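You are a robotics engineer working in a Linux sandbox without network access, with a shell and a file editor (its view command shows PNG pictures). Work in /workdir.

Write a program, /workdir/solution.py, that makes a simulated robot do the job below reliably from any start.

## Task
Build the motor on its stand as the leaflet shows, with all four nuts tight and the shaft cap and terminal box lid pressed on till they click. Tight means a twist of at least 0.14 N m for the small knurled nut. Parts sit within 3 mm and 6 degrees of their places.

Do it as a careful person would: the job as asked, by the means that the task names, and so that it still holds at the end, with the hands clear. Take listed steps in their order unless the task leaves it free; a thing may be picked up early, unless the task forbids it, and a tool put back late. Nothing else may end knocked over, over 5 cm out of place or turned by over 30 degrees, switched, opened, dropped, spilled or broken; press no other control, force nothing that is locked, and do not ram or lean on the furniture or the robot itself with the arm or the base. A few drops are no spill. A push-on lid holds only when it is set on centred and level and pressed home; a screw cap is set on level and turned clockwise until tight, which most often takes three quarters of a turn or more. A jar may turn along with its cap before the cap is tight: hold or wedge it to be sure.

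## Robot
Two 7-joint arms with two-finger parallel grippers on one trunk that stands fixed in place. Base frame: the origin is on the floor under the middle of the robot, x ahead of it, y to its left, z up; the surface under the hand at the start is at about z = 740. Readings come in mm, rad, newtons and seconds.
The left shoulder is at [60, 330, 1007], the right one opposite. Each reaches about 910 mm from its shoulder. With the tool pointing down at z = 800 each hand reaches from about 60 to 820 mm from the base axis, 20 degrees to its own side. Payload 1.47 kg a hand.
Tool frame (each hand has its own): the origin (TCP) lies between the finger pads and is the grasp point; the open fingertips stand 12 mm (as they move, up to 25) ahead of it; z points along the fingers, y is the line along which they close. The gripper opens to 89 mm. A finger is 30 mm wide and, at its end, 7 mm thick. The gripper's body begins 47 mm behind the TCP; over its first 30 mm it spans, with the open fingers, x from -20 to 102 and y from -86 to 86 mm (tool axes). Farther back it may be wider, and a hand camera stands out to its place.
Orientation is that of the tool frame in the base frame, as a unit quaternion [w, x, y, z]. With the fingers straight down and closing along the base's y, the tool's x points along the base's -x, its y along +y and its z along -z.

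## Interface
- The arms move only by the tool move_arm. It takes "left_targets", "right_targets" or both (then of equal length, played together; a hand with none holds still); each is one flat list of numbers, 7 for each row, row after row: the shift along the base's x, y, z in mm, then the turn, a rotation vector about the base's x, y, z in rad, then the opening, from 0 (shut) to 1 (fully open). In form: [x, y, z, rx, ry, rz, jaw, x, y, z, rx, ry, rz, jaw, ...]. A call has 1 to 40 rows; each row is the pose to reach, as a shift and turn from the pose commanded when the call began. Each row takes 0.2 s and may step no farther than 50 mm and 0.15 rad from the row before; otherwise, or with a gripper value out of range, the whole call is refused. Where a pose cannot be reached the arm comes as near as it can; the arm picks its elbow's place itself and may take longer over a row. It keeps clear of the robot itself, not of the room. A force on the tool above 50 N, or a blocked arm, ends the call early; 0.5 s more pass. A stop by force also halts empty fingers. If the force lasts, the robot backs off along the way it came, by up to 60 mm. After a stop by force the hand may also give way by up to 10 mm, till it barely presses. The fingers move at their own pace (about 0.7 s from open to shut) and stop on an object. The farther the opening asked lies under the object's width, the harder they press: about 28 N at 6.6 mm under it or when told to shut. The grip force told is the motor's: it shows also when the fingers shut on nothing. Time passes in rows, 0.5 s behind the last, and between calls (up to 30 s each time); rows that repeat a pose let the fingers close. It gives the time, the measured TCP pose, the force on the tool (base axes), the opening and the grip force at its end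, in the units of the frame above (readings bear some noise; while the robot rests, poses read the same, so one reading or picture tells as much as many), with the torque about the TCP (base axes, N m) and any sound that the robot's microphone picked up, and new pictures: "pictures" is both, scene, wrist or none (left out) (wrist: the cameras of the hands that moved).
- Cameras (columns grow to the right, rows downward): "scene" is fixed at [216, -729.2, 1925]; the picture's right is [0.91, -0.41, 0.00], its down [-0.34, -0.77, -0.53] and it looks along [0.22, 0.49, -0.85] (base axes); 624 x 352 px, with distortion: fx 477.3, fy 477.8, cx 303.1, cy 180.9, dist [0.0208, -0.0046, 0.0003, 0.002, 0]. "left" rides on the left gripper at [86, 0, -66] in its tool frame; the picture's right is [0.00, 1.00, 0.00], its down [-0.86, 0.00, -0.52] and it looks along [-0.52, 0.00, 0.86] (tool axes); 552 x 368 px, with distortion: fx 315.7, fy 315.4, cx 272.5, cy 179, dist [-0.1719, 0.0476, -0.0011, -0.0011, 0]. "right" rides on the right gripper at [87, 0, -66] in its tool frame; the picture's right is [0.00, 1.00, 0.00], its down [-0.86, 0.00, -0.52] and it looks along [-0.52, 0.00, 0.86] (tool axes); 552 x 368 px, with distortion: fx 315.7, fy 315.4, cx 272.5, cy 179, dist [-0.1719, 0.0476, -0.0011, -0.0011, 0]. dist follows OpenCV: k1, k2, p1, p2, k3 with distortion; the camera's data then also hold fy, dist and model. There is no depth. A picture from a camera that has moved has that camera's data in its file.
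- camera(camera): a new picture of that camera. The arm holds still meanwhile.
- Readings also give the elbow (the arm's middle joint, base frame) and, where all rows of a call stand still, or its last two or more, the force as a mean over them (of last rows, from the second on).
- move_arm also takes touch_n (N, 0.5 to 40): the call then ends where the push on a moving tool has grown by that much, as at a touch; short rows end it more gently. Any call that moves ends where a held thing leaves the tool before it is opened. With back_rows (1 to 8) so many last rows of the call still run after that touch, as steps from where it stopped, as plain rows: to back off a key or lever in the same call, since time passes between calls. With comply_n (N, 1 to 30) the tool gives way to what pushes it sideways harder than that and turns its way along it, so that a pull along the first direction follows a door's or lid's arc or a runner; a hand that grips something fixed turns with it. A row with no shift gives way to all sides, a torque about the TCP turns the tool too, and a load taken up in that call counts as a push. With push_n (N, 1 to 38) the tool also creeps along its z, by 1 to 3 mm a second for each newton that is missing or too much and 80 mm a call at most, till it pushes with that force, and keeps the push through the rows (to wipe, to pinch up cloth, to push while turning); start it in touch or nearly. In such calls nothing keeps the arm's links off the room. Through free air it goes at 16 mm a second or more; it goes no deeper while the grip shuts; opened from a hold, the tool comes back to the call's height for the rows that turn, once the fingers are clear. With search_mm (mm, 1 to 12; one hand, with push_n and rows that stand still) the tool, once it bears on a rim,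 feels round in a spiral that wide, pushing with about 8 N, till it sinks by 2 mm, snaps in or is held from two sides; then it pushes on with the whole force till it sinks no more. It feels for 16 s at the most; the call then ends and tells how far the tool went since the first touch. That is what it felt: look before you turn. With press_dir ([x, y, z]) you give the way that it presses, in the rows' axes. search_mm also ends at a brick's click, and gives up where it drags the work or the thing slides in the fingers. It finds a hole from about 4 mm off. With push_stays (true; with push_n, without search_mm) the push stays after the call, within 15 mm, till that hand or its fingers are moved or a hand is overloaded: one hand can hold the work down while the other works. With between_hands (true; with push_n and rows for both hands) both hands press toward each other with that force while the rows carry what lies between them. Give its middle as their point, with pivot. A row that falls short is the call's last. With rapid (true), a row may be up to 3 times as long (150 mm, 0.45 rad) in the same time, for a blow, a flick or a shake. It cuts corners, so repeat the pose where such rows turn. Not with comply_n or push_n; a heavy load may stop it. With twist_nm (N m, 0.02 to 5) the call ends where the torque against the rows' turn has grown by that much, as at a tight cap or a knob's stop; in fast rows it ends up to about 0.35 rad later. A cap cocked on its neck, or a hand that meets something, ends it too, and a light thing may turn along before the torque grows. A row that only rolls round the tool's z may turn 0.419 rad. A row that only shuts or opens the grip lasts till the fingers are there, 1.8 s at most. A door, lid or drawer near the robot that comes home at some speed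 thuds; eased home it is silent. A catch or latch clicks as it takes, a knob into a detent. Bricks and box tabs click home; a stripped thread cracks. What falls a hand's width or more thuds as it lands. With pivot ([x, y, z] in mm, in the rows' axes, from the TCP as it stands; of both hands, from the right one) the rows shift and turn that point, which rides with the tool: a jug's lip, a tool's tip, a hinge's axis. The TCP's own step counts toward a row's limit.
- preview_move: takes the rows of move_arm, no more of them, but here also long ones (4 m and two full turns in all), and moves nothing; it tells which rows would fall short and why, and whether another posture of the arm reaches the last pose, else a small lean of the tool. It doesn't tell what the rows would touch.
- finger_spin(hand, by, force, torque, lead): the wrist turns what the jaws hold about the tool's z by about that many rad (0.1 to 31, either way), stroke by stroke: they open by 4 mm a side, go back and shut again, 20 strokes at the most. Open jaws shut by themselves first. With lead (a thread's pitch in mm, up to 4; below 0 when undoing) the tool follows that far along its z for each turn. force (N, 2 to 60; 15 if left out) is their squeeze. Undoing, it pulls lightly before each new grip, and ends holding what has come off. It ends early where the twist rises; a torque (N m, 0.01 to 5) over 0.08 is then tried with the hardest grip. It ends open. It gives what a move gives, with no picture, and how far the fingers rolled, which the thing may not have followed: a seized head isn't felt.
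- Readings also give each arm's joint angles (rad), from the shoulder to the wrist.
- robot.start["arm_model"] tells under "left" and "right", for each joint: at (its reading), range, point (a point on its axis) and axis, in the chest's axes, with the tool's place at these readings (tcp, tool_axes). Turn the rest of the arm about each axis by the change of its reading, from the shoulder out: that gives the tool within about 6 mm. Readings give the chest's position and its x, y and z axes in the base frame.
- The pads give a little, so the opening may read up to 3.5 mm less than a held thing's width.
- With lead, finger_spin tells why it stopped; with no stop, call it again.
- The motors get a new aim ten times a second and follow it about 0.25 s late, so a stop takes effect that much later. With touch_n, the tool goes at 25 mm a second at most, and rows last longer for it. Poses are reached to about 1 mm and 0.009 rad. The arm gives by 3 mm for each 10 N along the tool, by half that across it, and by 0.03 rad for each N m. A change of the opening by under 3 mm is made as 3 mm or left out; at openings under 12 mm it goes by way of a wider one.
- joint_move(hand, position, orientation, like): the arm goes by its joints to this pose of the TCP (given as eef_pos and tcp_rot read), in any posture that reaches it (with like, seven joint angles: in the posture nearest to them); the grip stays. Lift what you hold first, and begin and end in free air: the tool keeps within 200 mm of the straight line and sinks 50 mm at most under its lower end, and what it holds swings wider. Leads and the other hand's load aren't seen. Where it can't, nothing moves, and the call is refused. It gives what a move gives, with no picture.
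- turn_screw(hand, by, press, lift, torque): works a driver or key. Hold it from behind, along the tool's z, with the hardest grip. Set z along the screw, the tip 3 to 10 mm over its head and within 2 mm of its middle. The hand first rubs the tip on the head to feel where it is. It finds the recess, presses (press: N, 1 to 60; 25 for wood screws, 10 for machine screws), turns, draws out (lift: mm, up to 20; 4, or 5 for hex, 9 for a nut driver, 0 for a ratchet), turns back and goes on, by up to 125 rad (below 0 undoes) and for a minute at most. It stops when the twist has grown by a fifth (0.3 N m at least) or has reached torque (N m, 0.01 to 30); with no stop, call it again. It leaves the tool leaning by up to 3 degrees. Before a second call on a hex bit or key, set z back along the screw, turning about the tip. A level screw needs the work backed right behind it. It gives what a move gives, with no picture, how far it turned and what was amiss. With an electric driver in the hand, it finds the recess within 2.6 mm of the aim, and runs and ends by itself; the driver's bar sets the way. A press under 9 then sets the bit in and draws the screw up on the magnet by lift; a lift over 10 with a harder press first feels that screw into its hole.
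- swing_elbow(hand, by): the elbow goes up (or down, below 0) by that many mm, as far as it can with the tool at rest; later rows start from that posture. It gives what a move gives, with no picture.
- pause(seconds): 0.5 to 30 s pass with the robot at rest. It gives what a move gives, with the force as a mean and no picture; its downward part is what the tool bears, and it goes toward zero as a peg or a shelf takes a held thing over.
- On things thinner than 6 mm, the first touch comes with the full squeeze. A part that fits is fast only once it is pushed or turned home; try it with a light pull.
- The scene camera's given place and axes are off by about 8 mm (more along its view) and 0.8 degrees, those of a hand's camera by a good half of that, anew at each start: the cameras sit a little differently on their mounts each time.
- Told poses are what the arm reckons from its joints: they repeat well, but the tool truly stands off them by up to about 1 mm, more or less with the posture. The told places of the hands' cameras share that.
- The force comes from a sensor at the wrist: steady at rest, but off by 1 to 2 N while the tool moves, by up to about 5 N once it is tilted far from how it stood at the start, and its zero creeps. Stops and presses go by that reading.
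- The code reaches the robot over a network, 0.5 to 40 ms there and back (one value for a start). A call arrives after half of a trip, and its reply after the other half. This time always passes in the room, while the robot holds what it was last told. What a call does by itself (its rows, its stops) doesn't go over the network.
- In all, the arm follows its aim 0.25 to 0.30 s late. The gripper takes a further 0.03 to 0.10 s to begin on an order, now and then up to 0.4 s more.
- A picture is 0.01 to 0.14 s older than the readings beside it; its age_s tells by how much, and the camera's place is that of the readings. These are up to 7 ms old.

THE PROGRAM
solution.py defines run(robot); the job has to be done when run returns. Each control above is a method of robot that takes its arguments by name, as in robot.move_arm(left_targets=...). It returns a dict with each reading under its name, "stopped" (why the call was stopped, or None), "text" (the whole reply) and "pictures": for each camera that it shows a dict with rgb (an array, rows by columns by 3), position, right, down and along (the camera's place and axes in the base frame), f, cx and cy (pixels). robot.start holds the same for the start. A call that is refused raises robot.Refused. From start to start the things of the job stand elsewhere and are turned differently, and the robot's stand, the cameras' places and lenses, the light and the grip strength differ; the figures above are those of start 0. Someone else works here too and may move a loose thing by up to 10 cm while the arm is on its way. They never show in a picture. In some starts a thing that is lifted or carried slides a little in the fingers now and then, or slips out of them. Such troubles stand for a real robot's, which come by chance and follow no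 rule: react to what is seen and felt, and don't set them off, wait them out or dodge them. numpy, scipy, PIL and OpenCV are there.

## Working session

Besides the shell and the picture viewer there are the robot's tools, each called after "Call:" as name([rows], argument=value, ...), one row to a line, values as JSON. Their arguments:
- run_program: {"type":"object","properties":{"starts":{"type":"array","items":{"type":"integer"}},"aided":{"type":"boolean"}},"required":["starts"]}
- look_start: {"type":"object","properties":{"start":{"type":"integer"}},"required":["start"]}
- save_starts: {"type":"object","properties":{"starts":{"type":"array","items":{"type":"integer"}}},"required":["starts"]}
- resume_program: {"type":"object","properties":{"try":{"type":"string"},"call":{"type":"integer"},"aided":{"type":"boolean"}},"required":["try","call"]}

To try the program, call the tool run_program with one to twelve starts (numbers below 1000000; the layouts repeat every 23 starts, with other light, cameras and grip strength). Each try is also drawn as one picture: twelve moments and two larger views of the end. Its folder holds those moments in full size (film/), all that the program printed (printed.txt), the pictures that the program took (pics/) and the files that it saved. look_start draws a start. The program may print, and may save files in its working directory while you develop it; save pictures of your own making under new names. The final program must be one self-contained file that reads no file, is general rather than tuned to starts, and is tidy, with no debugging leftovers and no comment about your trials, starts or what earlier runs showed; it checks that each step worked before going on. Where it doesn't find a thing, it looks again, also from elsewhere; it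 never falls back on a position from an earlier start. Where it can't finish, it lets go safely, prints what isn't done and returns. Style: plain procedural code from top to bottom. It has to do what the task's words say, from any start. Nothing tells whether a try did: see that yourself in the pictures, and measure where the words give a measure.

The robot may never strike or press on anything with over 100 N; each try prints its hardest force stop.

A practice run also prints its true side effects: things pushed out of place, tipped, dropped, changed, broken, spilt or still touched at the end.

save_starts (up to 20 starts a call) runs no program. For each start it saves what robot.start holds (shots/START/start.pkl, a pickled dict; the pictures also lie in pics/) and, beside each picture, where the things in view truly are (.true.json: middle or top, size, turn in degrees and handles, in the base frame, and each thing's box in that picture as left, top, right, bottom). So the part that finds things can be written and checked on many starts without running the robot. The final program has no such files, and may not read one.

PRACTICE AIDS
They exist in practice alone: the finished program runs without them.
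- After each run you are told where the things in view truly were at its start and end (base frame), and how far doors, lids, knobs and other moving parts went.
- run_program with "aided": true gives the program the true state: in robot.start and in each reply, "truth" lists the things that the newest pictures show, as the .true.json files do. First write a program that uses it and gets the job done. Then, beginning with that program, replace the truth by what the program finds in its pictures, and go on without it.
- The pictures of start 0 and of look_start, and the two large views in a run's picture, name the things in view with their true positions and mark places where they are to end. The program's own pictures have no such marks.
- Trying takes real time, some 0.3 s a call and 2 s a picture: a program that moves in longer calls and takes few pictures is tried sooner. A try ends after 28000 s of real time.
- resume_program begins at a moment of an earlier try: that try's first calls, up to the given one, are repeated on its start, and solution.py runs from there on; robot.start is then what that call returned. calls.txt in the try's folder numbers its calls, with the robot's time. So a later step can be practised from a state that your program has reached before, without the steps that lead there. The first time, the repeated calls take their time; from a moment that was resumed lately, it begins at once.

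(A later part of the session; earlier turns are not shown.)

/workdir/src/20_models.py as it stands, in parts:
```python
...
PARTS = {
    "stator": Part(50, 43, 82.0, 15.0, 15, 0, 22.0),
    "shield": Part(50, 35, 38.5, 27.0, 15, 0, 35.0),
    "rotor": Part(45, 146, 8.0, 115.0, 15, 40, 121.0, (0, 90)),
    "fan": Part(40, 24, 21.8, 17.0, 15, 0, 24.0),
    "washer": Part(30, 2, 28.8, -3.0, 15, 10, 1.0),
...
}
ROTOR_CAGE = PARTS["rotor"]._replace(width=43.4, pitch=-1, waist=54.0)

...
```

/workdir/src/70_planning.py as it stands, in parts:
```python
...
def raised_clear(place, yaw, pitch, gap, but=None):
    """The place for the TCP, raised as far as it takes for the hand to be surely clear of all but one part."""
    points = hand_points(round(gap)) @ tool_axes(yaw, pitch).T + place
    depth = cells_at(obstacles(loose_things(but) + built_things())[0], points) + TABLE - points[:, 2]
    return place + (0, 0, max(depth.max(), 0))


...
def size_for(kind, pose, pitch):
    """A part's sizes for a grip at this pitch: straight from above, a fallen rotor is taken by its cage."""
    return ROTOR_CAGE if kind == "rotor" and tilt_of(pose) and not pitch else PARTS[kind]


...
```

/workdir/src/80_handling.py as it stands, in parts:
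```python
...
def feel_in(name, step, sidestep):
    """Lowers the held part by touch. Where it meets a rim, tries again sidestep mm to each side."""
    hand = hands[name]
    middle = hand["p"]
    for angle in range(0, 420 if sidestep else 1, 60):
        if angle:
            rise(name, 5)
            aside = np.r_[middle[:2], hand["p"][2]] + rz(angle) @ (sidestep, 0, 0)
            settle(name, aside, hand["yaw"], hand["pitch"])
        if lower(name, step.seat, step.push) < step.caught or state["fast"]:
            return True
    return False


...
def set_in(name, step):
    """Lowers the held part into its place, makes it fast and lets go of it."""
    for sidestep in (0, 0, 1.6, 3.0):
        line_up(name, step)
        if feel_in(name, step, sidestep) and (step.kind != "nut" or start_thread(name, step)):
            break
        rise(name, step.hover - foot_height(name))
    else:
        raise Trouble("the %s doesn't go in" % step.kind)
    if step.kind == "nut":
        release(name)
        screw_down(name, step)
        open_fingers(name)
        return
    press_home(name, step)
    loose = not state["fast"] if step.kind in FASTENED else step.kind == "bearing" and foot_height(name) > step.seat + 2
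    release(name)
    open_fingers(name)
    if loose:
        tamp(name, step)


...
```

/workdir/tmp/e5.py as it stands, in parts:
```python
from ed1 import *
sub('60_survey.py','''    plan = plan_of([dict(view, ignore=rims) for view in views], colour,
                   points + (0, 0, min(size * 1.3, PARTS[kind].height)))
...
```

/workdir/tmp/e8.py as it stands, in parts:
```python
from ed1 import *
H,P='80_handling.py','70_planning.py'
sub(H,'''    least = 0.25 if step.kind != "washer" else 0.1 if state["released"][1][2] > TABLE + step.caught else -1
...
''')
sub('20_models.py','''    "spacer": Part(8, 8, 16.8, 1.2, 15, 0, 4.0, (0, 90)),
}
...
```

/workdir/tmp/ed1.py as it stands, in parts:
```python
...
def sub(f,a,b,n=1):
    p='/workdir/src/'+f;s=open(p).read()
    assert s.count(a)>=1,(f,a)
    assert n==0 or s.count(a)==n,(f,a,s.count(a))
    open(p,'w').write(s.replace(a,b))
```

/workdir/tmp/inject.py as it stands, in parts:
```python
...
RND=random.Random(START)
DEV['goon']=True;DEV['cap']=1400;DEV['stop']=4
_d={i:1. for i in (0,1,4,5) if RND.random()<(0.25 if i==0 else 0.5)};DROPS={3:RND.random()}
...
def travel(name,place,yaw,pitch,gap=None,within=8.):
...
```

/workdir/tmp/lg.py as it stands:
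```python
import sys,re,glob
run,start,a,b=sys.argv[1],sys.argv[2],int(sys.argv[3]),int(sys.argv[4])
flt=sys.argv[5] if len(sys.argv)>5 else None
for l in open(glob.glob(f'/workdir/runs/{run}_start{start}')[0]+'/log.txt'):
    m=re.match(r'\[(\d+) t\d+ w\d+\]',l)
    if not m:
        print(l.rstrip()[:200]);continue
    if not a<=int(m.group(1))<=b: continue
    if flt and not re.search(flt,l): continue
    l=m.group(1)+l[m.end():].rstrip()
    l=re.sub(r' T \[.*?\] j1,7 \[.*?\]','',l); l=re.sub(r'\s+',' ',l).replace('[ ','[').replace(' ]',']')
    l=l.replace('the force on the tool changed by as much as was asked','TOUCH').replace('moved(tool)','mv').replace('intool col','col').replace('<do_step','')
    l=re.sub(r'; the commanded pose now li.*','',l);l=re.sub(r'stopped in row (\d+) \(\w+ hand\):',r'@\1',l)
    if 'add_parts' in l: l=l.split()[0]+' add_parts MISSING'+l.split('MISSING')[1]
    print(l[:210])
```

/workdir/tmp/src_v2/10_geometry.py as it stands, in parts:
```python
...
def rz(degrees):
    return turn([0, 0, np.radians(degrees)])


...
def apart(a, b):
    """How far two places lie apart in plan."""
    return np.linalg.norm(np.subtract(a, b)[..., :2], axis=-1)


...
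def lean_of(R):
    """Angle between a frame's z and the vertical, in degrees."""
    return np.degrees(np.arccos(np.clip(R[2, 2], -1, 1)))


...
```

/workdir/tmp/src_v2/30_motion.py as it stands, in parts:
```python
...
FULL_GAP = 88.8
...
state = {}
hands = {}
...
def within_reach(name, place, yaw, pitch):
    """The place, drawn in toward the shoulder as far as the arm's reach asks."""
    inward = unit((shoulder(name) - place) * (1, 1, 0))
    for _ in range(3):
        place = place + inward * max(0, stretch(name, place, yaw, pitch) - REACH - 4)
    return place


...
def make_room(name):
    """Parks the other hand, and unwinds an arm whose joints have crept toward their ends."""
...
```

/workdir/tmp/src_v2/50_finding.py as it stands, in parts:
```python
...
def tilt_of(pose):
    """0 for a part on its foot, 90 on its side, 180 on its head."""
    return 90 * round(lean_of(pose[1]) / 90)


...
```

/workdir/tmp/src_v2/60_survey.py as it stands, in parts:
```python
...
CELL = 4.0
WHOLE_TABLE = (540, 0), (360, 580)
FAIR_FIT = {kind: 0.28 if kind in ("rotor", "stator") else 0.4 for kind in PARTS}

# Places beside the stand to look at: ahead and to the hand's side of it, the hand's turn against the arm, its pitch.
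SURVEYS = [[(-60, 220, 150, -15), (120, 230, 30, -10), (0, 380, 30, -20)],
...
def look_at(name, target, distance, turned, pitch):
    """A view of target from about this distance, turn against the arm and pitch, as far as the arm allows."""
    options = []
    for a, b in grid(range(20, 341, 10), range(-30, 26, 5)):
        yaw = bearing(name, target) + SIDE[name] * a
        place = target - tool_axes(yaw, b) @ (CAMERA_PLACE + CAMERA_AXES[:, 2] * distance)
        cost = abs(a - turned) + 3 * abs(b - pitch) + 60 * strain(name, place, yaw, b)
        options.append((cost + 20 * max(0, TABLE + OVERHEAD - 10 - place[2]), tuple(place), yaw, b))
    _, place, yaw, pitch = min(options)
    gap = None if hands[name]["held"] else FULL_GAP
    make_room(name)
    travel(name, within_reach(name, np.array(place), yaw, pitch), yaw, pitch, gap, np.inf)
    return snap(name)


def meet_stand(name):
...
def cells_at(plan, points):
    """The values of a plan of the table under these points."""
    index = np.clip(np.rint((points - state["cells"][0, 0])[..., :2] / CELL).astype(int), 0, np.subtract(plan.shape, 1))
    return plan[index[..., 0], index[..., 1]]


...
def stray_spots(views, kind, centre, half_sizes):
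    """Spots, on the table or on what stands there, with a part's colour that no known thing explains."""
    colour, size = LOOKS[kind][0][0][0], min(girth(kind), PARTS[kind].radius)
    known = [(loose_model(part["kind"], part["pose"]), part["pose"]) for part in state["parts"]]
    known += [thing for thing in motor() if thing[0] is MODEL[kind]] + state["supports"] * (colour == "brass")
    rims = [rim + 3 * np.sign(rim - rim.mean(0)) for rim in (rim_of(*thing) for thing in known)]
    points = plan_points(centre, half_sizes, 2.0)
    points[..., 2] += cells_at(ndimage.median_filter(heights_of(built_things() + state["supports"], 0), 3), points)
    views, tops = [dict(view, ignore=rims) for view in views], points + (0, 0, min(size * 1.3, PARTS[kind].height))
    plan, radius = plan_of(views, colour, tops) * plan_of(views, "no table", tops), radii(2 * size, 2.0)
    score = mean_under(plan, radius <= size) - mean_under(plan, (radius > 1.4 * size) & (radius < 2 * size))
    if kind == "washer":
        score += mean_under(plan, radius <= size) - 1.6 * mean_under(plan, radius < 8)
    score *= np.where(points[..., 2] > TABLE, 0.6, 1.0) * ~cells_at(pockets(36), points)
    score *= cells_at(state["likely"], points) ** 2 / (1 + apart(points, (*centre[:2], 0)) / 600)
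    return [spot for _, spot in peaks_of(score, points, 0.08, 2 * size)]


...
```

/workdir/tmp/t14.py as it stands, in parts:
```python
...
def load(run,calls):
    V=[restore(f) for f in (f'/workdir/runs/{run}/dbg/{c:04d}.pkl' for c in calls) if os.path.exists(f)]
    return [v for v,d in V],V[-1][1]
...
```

```bash
cd /workdir; python3 tmp/lg.py 042 428 203 232 | grep -v "settle<\|follow_stand\|rise<" | cut -c1-200;  python3 tmp/lg.py 042 417 203 225 | grep -v "settle<\|follow_stand\|rise<" | cut -c1-200
```

```text
203 L travel<travel 23 p [521.3 -43.1 984.9] tip 220.2 yaw 244/30 gap 7.5 28N F [-0.7 -0.3 -2.8]
204 fit measure_hold<line_up rotor q 0.25 n 281 mv [-0. 0.1 -0.] z 106.5 lean 0.3 yaw -115.8 at [516.9 -51.1] TRUE-est [-3.1 -6.5] z 102 tilt 10 yaw -131.0
204 fit measure_hold<line_up rotor q 0.57 n 284 mv [-0. -0.2 -0.6] z 107.6 lean 10.7 yaw -115.8 at [506.8 -71.] TRUE-est [0.9 1.] z 102 tilt 10 yaw -131.0
204 ** measure_hold held [40.3 -0.2 135.1] level 19.1
205 L travel<travel 3 p [518.5 -45.8 986.9] tip 222.2 yaw 244/19 gap 7.5 28N F [-0.4 -0.2 -3.]
206 fit measure_hold<line_up rotor q 0.43 n 282 mv [0.1 -0.1 0.] z 105.7 lean 0.3 yaw -115.8 at [515.4 -50.2] TRUE-est [1.5 1.5] z 104 tilt 2 yaw -131.0
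206 fit measure_hold<line_up rotor q 0.58 n 285 mv [0. -0.2 0.5] z 104.8 lean 0.2 yaw -115.8 at [515.2 -50.4] TRUE-est [1.6 1.6] z 104 tilt 2 yaw -131.0
206 ** measure_hold held [40.4 -0.2 135.1] level 19.1
209 L lower<feel_in 23 p [518.1 -46.5 940.6] tip 175.9 yaw 244/19 gap 7.5 28N F [0. -0.5 -1.8] @13 TOUCH
209 ** lower rotor foot 59.4
211 L travel<travel 2 p [518.3 -46.4 987.5] tip 222.8 yaw 244/19 gap 7.5 28N F [-0.1 -0.2 -3.1]
212 fit measure_hold<line_up rotor q 0.47 n 282 mv [0.1 -0. 0.] z 106.2 lean 0.2 yaw -115.8 at [515.3 -50.5] TRUE-est [1.5 1.8] z 105 tilt 2 yaw -131.0
212 fit measure_hold<line_up rotor q 0.58 n 285 mv [0. -0.1 0.5] z 105.3 lean 0.2 yaw -115.8 at [515.2 -50.7] TRUE-est [1.6 1.9] z 105 tilt 2 yaw -131.0
212 ** measure_hold held [40.4 -0.3 135.1] level 19.1
216 L lower<feel_in 23 p [518.1 -47.8 940.7] tip 176.0 yaw 244/19 gap 7.5 28N F [0.2 -0.1 -1.7] @13 TOUCH
216 ** lower rotor foot 59.4
218 L travel<travel 2 p [519.2 -46.1 987.] tip 222.3 yaw 244/19 gap 7.5 28N F [-0.1 -0.5 -2.7]
219 fit measure_hold<line_up rotor q 0.44 n 283 mv [0.1 -0.1 0.] z 105.5 lean 0.2 yaw -115.8 at [516.2 -50.3] TRUE-est [0.7 1.5] z 104 tilt 2 yaw -131.0
219 fit measure_hold<line_up rotor q 0.60 n 282 mv [-0.8 -0. 0.7] z 105.8 lean 1.7 yaw -115.8 at [517.6 -47.6] TRUE-est [0.1 0.6] z 104 tilt 2 yaw -131.0
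219 ** measure_hold held [40.5 -0.4 135.2] level 19.1
221 L lower<feel_in 23 p [518.1 -47.5 940.9] tip 176.2 yaw 244/19 gap 7.5 28N F [-0.2 0. -1.8] @13 TOUCH
221 ** lower rotor foot 59.4
224 L lower<feel_in 14 p [518.8 -45.3 940.8] tip 176.1 yaw 244/19 gap 7.5 28N F [-0.1 -0.2 -2.1] @3 TOUCH
224 ** lower rotor foot 59.3
227 L lower<feel_in 14 p [517.5 -45.1 940.8] tip 176.1 yaw 244/19 gap 7.5 28N F [-0.4 -0.4 -1.9] @4 TOUCH
227 ** lower rotor foot 59.3
230 L lower<feel_in 14 p [517.1 -47.5 940.8] tip 176.1 yaw 244/19 gap 7.5 28N F [-0.2 -0.3 -2.1] @4 TOUCH
230 ** lower rotor foot 59.3
203 fit measure_hold<line_up rotor q 0.22 n 286 mv [-0. -0.3 -0.] z 105.5 lean 0.5 yaw -103.4 at [681.9 115.2] TRUE-est [-1.5 -4.5] z 100 tilt 9 yaw -88.0
203 fit measure_hold<line_up rotor q 0.58 n 294 mv [0.2 -0.4 0.2] z 104.1 lean 10.2 yaw -103.4 at [677.2 95.4] TRUE-est [0.3 3.1] z 100 tilt 9 yaw -88.0
203 ** measure_hold held [44. -0.4 136.3] level 20.1
204 L travel<travel 3 p [684. 122.1 989.2] tip 224.5 yaw 257/20 gap 7.4 28N F [-1.4 -0.5 -3.2]
205 fit measure_hold<line_up rotor q 0.59 n 294 mv [0. -0. 0.] z 105.8 lean 0.3 yaw -103.4 at [682.4 115.8] TRUE-est [0.3 2.1] z 106 tilt 2 yaw -88.0
205 fit measure_hold<line_up rotor q 0.54 n 293 mv [-0.7 -0. 0.5] z 106.1 lean 0.5 yaw -103.4 at [682.6 117.] TRUE-est [0.2 1.7] z 106 tilt 2 yaw -88.0
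205 ** measure_hold held [44. -0.4 136.4] level 20.1
208 L lower<feel_in 23 p [685.1 121.9 941.4] tip 176.7 yaw 257/20 gap 7.4 28N F [-1.5 -0.6 -1.9] @13 TOUCH
208 ** lower rotor foot 57.9
210 L travel<travel 2 p [684.9 121.2 989.6] tip 224.9 yaw 257/20 gap 7.4 28N F [-1.7 -0.5 -3.3]
211 fit measure_hold<line_up rotor q 0.60 n 294 mv [0. -0.1 0.] z 106.5 lean 0.3 yaw -103.4 at [683.2 114.6] TRUE-est [0.5 3.2] z 107 tilt 2 yaw -88.0
211 fit measure_hold<line_up rotor q 0.58 n 294 mv [0.2 -0.1 0.1] z 106.4 lean 0.3 yaw -103.4 at [683.2 114.7] TRUE-est [0.5 3.2] z 107 tilt 2 yaw -88.0
211 ** measure_hold held [44.1 -0.5 136.4] level 20.1
214 L lower<feel_in 23 p [684.5 122.1 941.3] tip 176.6 yaw 257/20 gap 7.4 28N F [-1.4 -0.9 -2.4] @13 TOUCH
214 ** lower rotor foot 58.2
216 L travel<travel 2 p [683.5 122.4 990.2] tip 225.5 yaw 257/20 gap 7.4 28N F [-1.4 -0.5 -3.2]
217 fit measure_hold<line_up rotor q 0.58 n 294 mv [0. -0. 0.] z 107.1 lean 0.3 yaw -103.4 at [681.5 115.9] TRUE-est [1.2 3.] z 107 tilt 2 yaw -88.0
217 fit measure_hold<line_up rotor q 0.55 n 293 mv [-0.6 0. 0.5] z 107.4 lean 0.6 yaw -103.4 at [681.8 117.1] TRUE-est [1.1 2.5] z 107 tilt 2 yaw -88.0
217 ** measure_hold held [44.1 -0.5 136.4] level 20.1
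220 L lower<feel_in 23 p [684.9 122. 941.3] tip 176.6 yaw 257/20 gap 7.4 28N F [-1.7 -0.8 -2.5] @12 TOUCH
220 ** lower rotor foot 58.2
```

```bash
cd /workdir; python3 tmp/lg.py 042 423 100 274 "EXAMINE|stray|stopped|@|look_" | cut -c1-230; grep -o "leaflet middle [^;]*" runs/042_start423/*.txt | head -3
```

```text
104 ** stray_spots rotor [[np.float64(597.0), np.float64(-57.0), np.float64(740.0)], [np.float64(649.0), np.float64(139.0), np.float64(740.0)], [np.float64(645.0), np.float64(85.0), np.float64(740.0)], [np.floa
113 EXAMINE rotor spot [597.4 -57.5 740.] q 0.38 12s top -93 mid [636.5 -110.2 748.5] mv [-35.3 29.7 -15.] z 8.5 lean 90.0 yaw -93.3 at [640.6 -37.3] TRUE-est [-46.5 37.2] z -9 tilt 90 yaw -27.0
123 EXAMINE rotor spot [649.4 138.5 740.] q 0.28 12s top -93 mid [686.9 141.8 831.7] mv [-49.5 55.1 -102.1] z 91.7 lean 90.0 yaw -93.1 at [690.8 214.7] TRUE-est [-96.9 -214.8] z -9 tilt 90 yaw -27.0
130 EXAMINE rotor spot [645.4 84.5 740.] q 0.23 11s top 73 mid [653.3 35. 760.3] mv [50.5 -110.2 -11.6] z 20.3 lean 90.0 yaw 73.0 at [631.9 -34.8] TRUE-est [-63.3 -108.] z -9 tilt 90 yaw -27.0
137 EXAMINE rotor spot [657.4 220.5 740.] q 0.32 11s top 40 mid [676.3 185.4 765.8] mv [22.2 -45.4 45.5] z -40.9 lean 24.0 yaw 29.5 at [653.5 166.3] TRUE-est [-86.3 -258.4] z -9 tilt 90 yaw -27.0
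137 ** look_near
175 ** stray_spots rotor [[np.float64(596.0), np.float64(-56.0), np.float64(740.0)], [np.float64(630.0), np.float64(580.0), np.float64(740.0)], [np.float64(900.0), np.float64(268.0), np.float64(740.0)], [np.flo
182 EXAMINE rotor spot [596. -56. 740.] q 0.35 12s top -94 mid [639.4 -107.5 760.3] mv [-38.8 31.5 -27.7] z 20.3 lean 90.0 yaw -94.4 at [645. -34.7] TRUE-est [-49.4 34.5] z -9 tilt 90 yaw -27.0
189 EXAMINE rotor spot [630. 580. 740.] q 0.25 11s top 111 mid [645.1 619.2 777.2] mv [-4.4 -38.5 7.1] z -7.6 lean 52.1 yaw 103.9 at [665.8 565.5] TRUE-est [-55.1 -692.2] z -9 tilt 90 yaw -27.0
190 L travel<travel 31 p [863.7 287.7 969.9] tip 217.8 yaw 156/-38 gap 88.9 0N F [-29.5 5. -3.1] stops so far: 1, the hardest at 61 N | @30 the force on the tool passed its limit at 61 N (the readings are from 
192 L travel<travel 3 p [859.7 310.9 948.7] tip 196.6 yaw 157/-35 gap 88.9 0N F [-3.6 0.1 2.1] stops so far: 2, the hardest at 61 N | @3 the force on the tool passed its limit at 50 N (the readings are from aft
194 L travel<travel 11 p [855.5 282.2 942.9] tip 190.8 yaw 197/-33 gap 88.9 0N F [2.4 3.4 -5.3] stops so far: 3, the hardest at 61 N | @9 the force on the tool passed its limit at 53 N (the readings are from af
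195 EXAMINE rotor spot [900. 268. 740.] q 0.14 11s top 175 mid [882.8 329.5 811.] mv [65.9 -73.4 -37.6] z 71.0 lean 90.0 yaw 174.9 at [955.5 323.1] TRUE-est [-292.8 -402.5] z -9 tilt 90 yaw -27.0
199 L travel<travel 20 p [625.1 28.4 940.8] tip 188.7 yaw 92/-4 gap 88.9 0N F [-11.9 6.2 4.3] stops so far: 4, the hardest at 88 N | @19 the force on the tool passed its limit at 88 N (the readings are from aft
201 L travel<travel 23 p [642.6 96.4 905.] tip 151.7 yaw 131/10 gap 85.7 0N F [-0.7 4.1 0.1] stops so far: 5, the hardest at 88 N | @9 the force on the tool passed its limit at 61 N (the readings are from after
202 EXAMINE rotor spot [632. 38. 740.] q 0.20 10s top -70 mid [582.3 85.5 860.3] mv [58.6 114.7 -70.9] z 77.8 lean 54.5 yaw -101.0 at [562.1 141.4] TRUE-est [-64.3 -137.5] z -3 tilt 90 yaw 177.0
202 ** look_everywhere
240 ** stray_spots rotor [[np.float64(520.0), np.float64(-34.0), np.float64(740.0)], [np.float64(636.0), np.float64(580.0), np.float64(740.0)], [np.float64(188.0), np.float64(-434.0), np.float64(740.0)], [np.fl
247 EXAMINE rotor spot [520. -34. 740.] q 0.19 10s top -93 mid [517.8 -52.6 760.3] mv [9. 54.1 -18.9] z 20.3 lean 90.0 yaw -92.6 at [521.2 20.4] TRUE-est [0.2 0.6] z -3 tilt 90 yaw 177.0
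256 EXAMINE rotor spot [636. 580. 740.] q 0.23 10s top -84 mid [675.5 637.6 840.8] mv [-112.3 27.4 -97.3] z 76.7 lean 70.7 yaw -28.4 at [668.2 706.1] TRUE-est [-157.5 -689.6] z -3 tilt 90 yaw 177.0
264 EXAMINE rotor spot [188. -434. 740.] q 0.12 11s top 91 mid [171.5 -372.5 760.3] mv [-4.5 -17.7 -21.4] z 20.3 lean 90.0 yaw 90.6 at [172.2 -445.5] TRUE-est [346.5 320.5] z -3 tilt 90 yaw 177.0
274 EXAMINE rotor spot [188. 66. 740.] q 0.18 11s top 91 mid [168.2 74. 741.9] mv [-9.1 -67. -3.5] z 1.9 lean 90.0 yaw 90.8 at [169.2 1.] TRUE-est [349.8 -126.] z -3 tilt 90 yaw 177.0
274 ** look_everywhere
```

View /workdir/runs/042_start423/film.png

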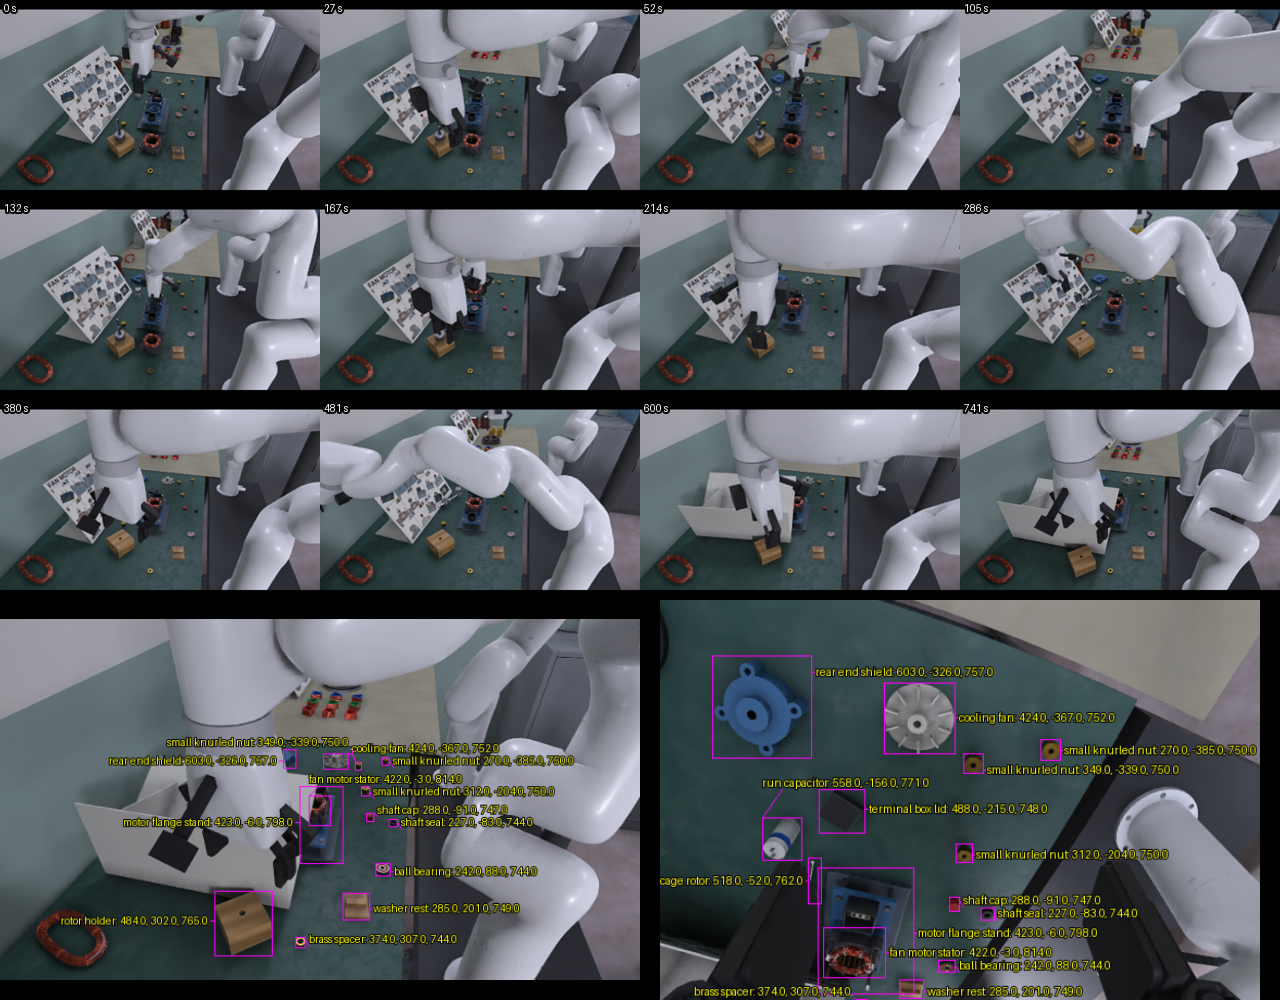

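```bash
cd /workdir/tmp; python3 - <<'E'
from ed1 import *
sub('20_models.py','_replace(width=43.4, pitch=-1, waist=54.0)','_replace(width=43.4, tips=54.0, pitch=-1, waist=54.0)')
sub('70_planning.py','return ROTOR_CAGE if kind == "rotor" and tilt_of(pose) and not pitch else PARTS[kind]','return ROTOR_CAGE if kind == "rotor" and lean_of(pose[1]) > 33 and not pitch else PARTS[kind]')
sub('80_handling.py','+ rz(angle) @ (sidestep, 0, 0)','+ rz(hand["yaw"] + angle) @ (sidestep, 0, 0)')
sub('80_handling.py','for sidestep in (0, 0, 1.6, 3.0):','for sidestep in (0, 0, 1.6, 3.0, 4.5) if step.kind == "rotor" else (0, 0, 1.6, 3.0):')
sub('60_survey.py','''    score *= cells_at(state["likely"], points) ** 2 / (1 + apart(points, (*centre[:2], 0)) / 600)
''','''    in_front = state["likely"] ** 2 * (state["likely"] > 0.5) * (state["others"] < 150)
    score *= cells_at(in_front, points) / (1 + apart(points, (*centre[:2], 0)) / 600)
''')
sub('60_survey.py','''    _, place, yaw, pitch = min(options)
    gap = None if hands[name]["held"] else FULL_GAP
    make_room(name)
    travel(name, within_reach(name, np.array(place), yaw, pitch), yaw, pitch, gap, np.inf)
''','''    _, place, yaw, pitch = min(options)
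    place = within_reach(name, np.array(place), yaw, pitch)
    if "others" in state:
        place = within_reach(name, raised_clear(place, yaw, pitch, FULL_GAP), yaw, pitch)
    make_room(name)
    travel(name, place, yaw, pitch, None if hands[name]["held"] else FULL_GAP, np.inf)
''')
E
cat > t21.py <<'E'
import pickle,glob,numpy as np,cv2
ims=[]
for s in (423,415,416,417,428,420):
    d=pickle.load(open(sorted(glob.glob(f'/workdir/runs/042_start{s}/ck_*.pkl'))[0],'rb'))['state']
    o=d['others'];l=d['likely']
    im=np.dstack([np.clip(o,0,255),(l>0.5)*90+(l>.9)*60,(o>=150)*255]).astype(np.uint8)
    ims.append(cv2.resize(im[::-1,::-1],None,fx=1.5,fy=1.5,interpolation=0))
    c=d['cells'];print(s,'hull x',c[l>.5][:,0].min(),c[l>.5][:,0].max(),'y',c[l>.5][:,1].min(),c[l>.5][:,1].max(),'stand',d['stand'][0].round())
cv2.imwrite('/workdir/tmp/o.jpg',np.vstack([np.hstack(ims[:3]),np.hstack(ims[3:])]))
E
python3 t21.py
```

```text
423 hull x 176.0 984.0 y -488.0 640.0 stand [428.   4. 740.]
415 hull x 328.0 1000.0 y -388.0 640.0 stand [605.  61. 740.]
416 hull x 328.0 1000.0 y -488.0 640.0 stand [577.  19. 740.]
417 hull x 376.0 1000.0 y -340.0 640.0 stand [682. 116. 740.]
428 hull x 228.0 956.0 y -540.0 640.0 stand [516. -52. 740.]
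420 hull x 328.0 1000.0 y -440.0 640.0 stand [492.  53. 740.]
```

View /workdir/tmp/o.jpg

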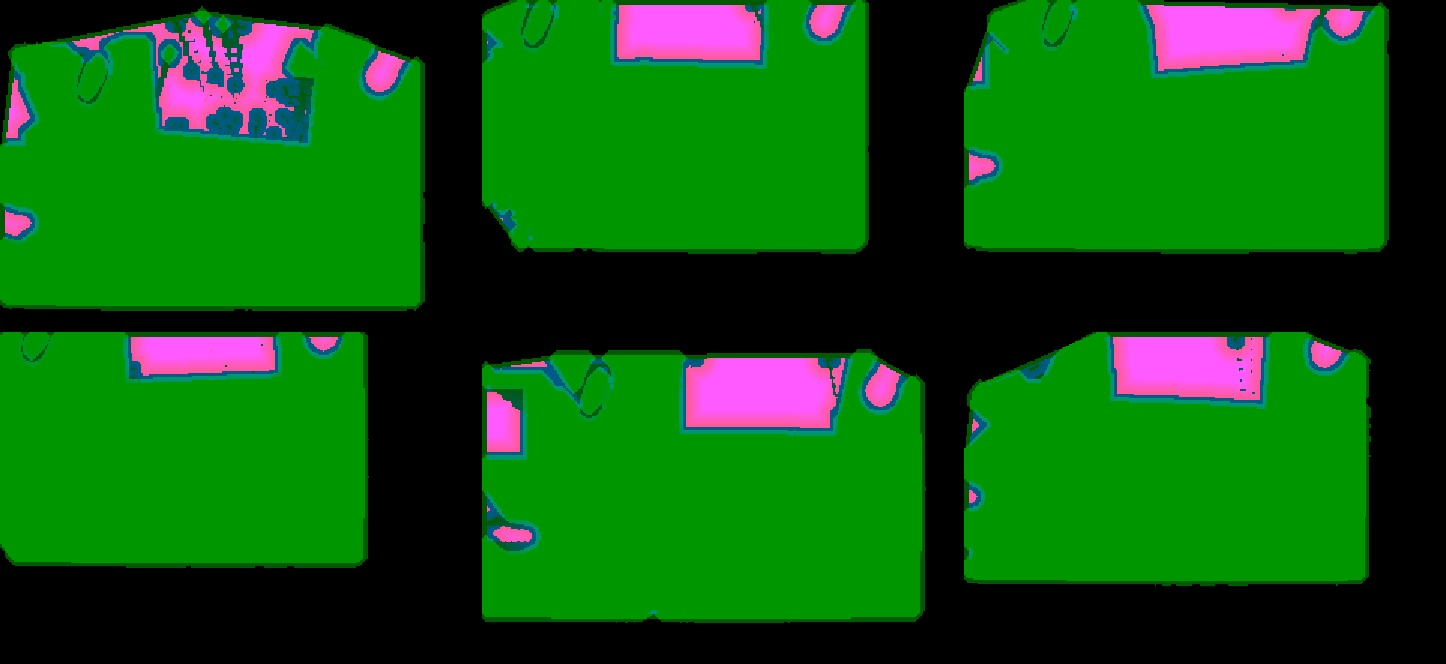

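```bash
cd /workdir/tmp; python3 - <<'E'
from ed1 import *
sub('60_survey.py','''    in_front = state["likely"] ** 2 * (state["likely"] > 0.5) * (state["others"] < 150)
    score *= cells_at(in_front, points) / (1 + apart(points, (*centre[:2], 0)) / 600)
''','''    open_table = (state["likely"] > 0.5) & (state["others"] < 150)
    open_table &= state["cells"][..., 0] < state["stand"][0][0] + FAR_SIDE
    score *= cells_at(open_table * state["likely"] ** 2, points) / (1 + apart(points, (*centre[:2], 0)) / 600)
''')
sub('60_survey.py','''WHOLE_TABLE = (540, 0), (360, 580)
''','''WHOLE_TABLE = (540, 0), (360, 580)
# Farther than this behind the stand, a searching hand would come near the wall.
FAR_SIDE = 320.0
''')
E
sed -i "s/DEV\['cap'\]=1400/DEV['cap']=1250/" inject.py; cd ../src; ../tmp/mk.sh [0-9]*.py dev.py; python3 ../tmp/undef.py ../solution.py | grep -v "unused local" | head
```

```text
unused globals {'START'}
long 1911 324; long 1922 219; long 1929 138; long 1934 132; long 1935 333; long 1951 226; long 1965 126; long 1970 177; long 1973 137; long 1974 164; long 1975 156; long 1982 154; long 1983 135; long 1994 122; long 1996 164; long 1997 125; long 2002 158; long 2011 140; long 2023 164; long 2024 136; long 2025 236; 
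```

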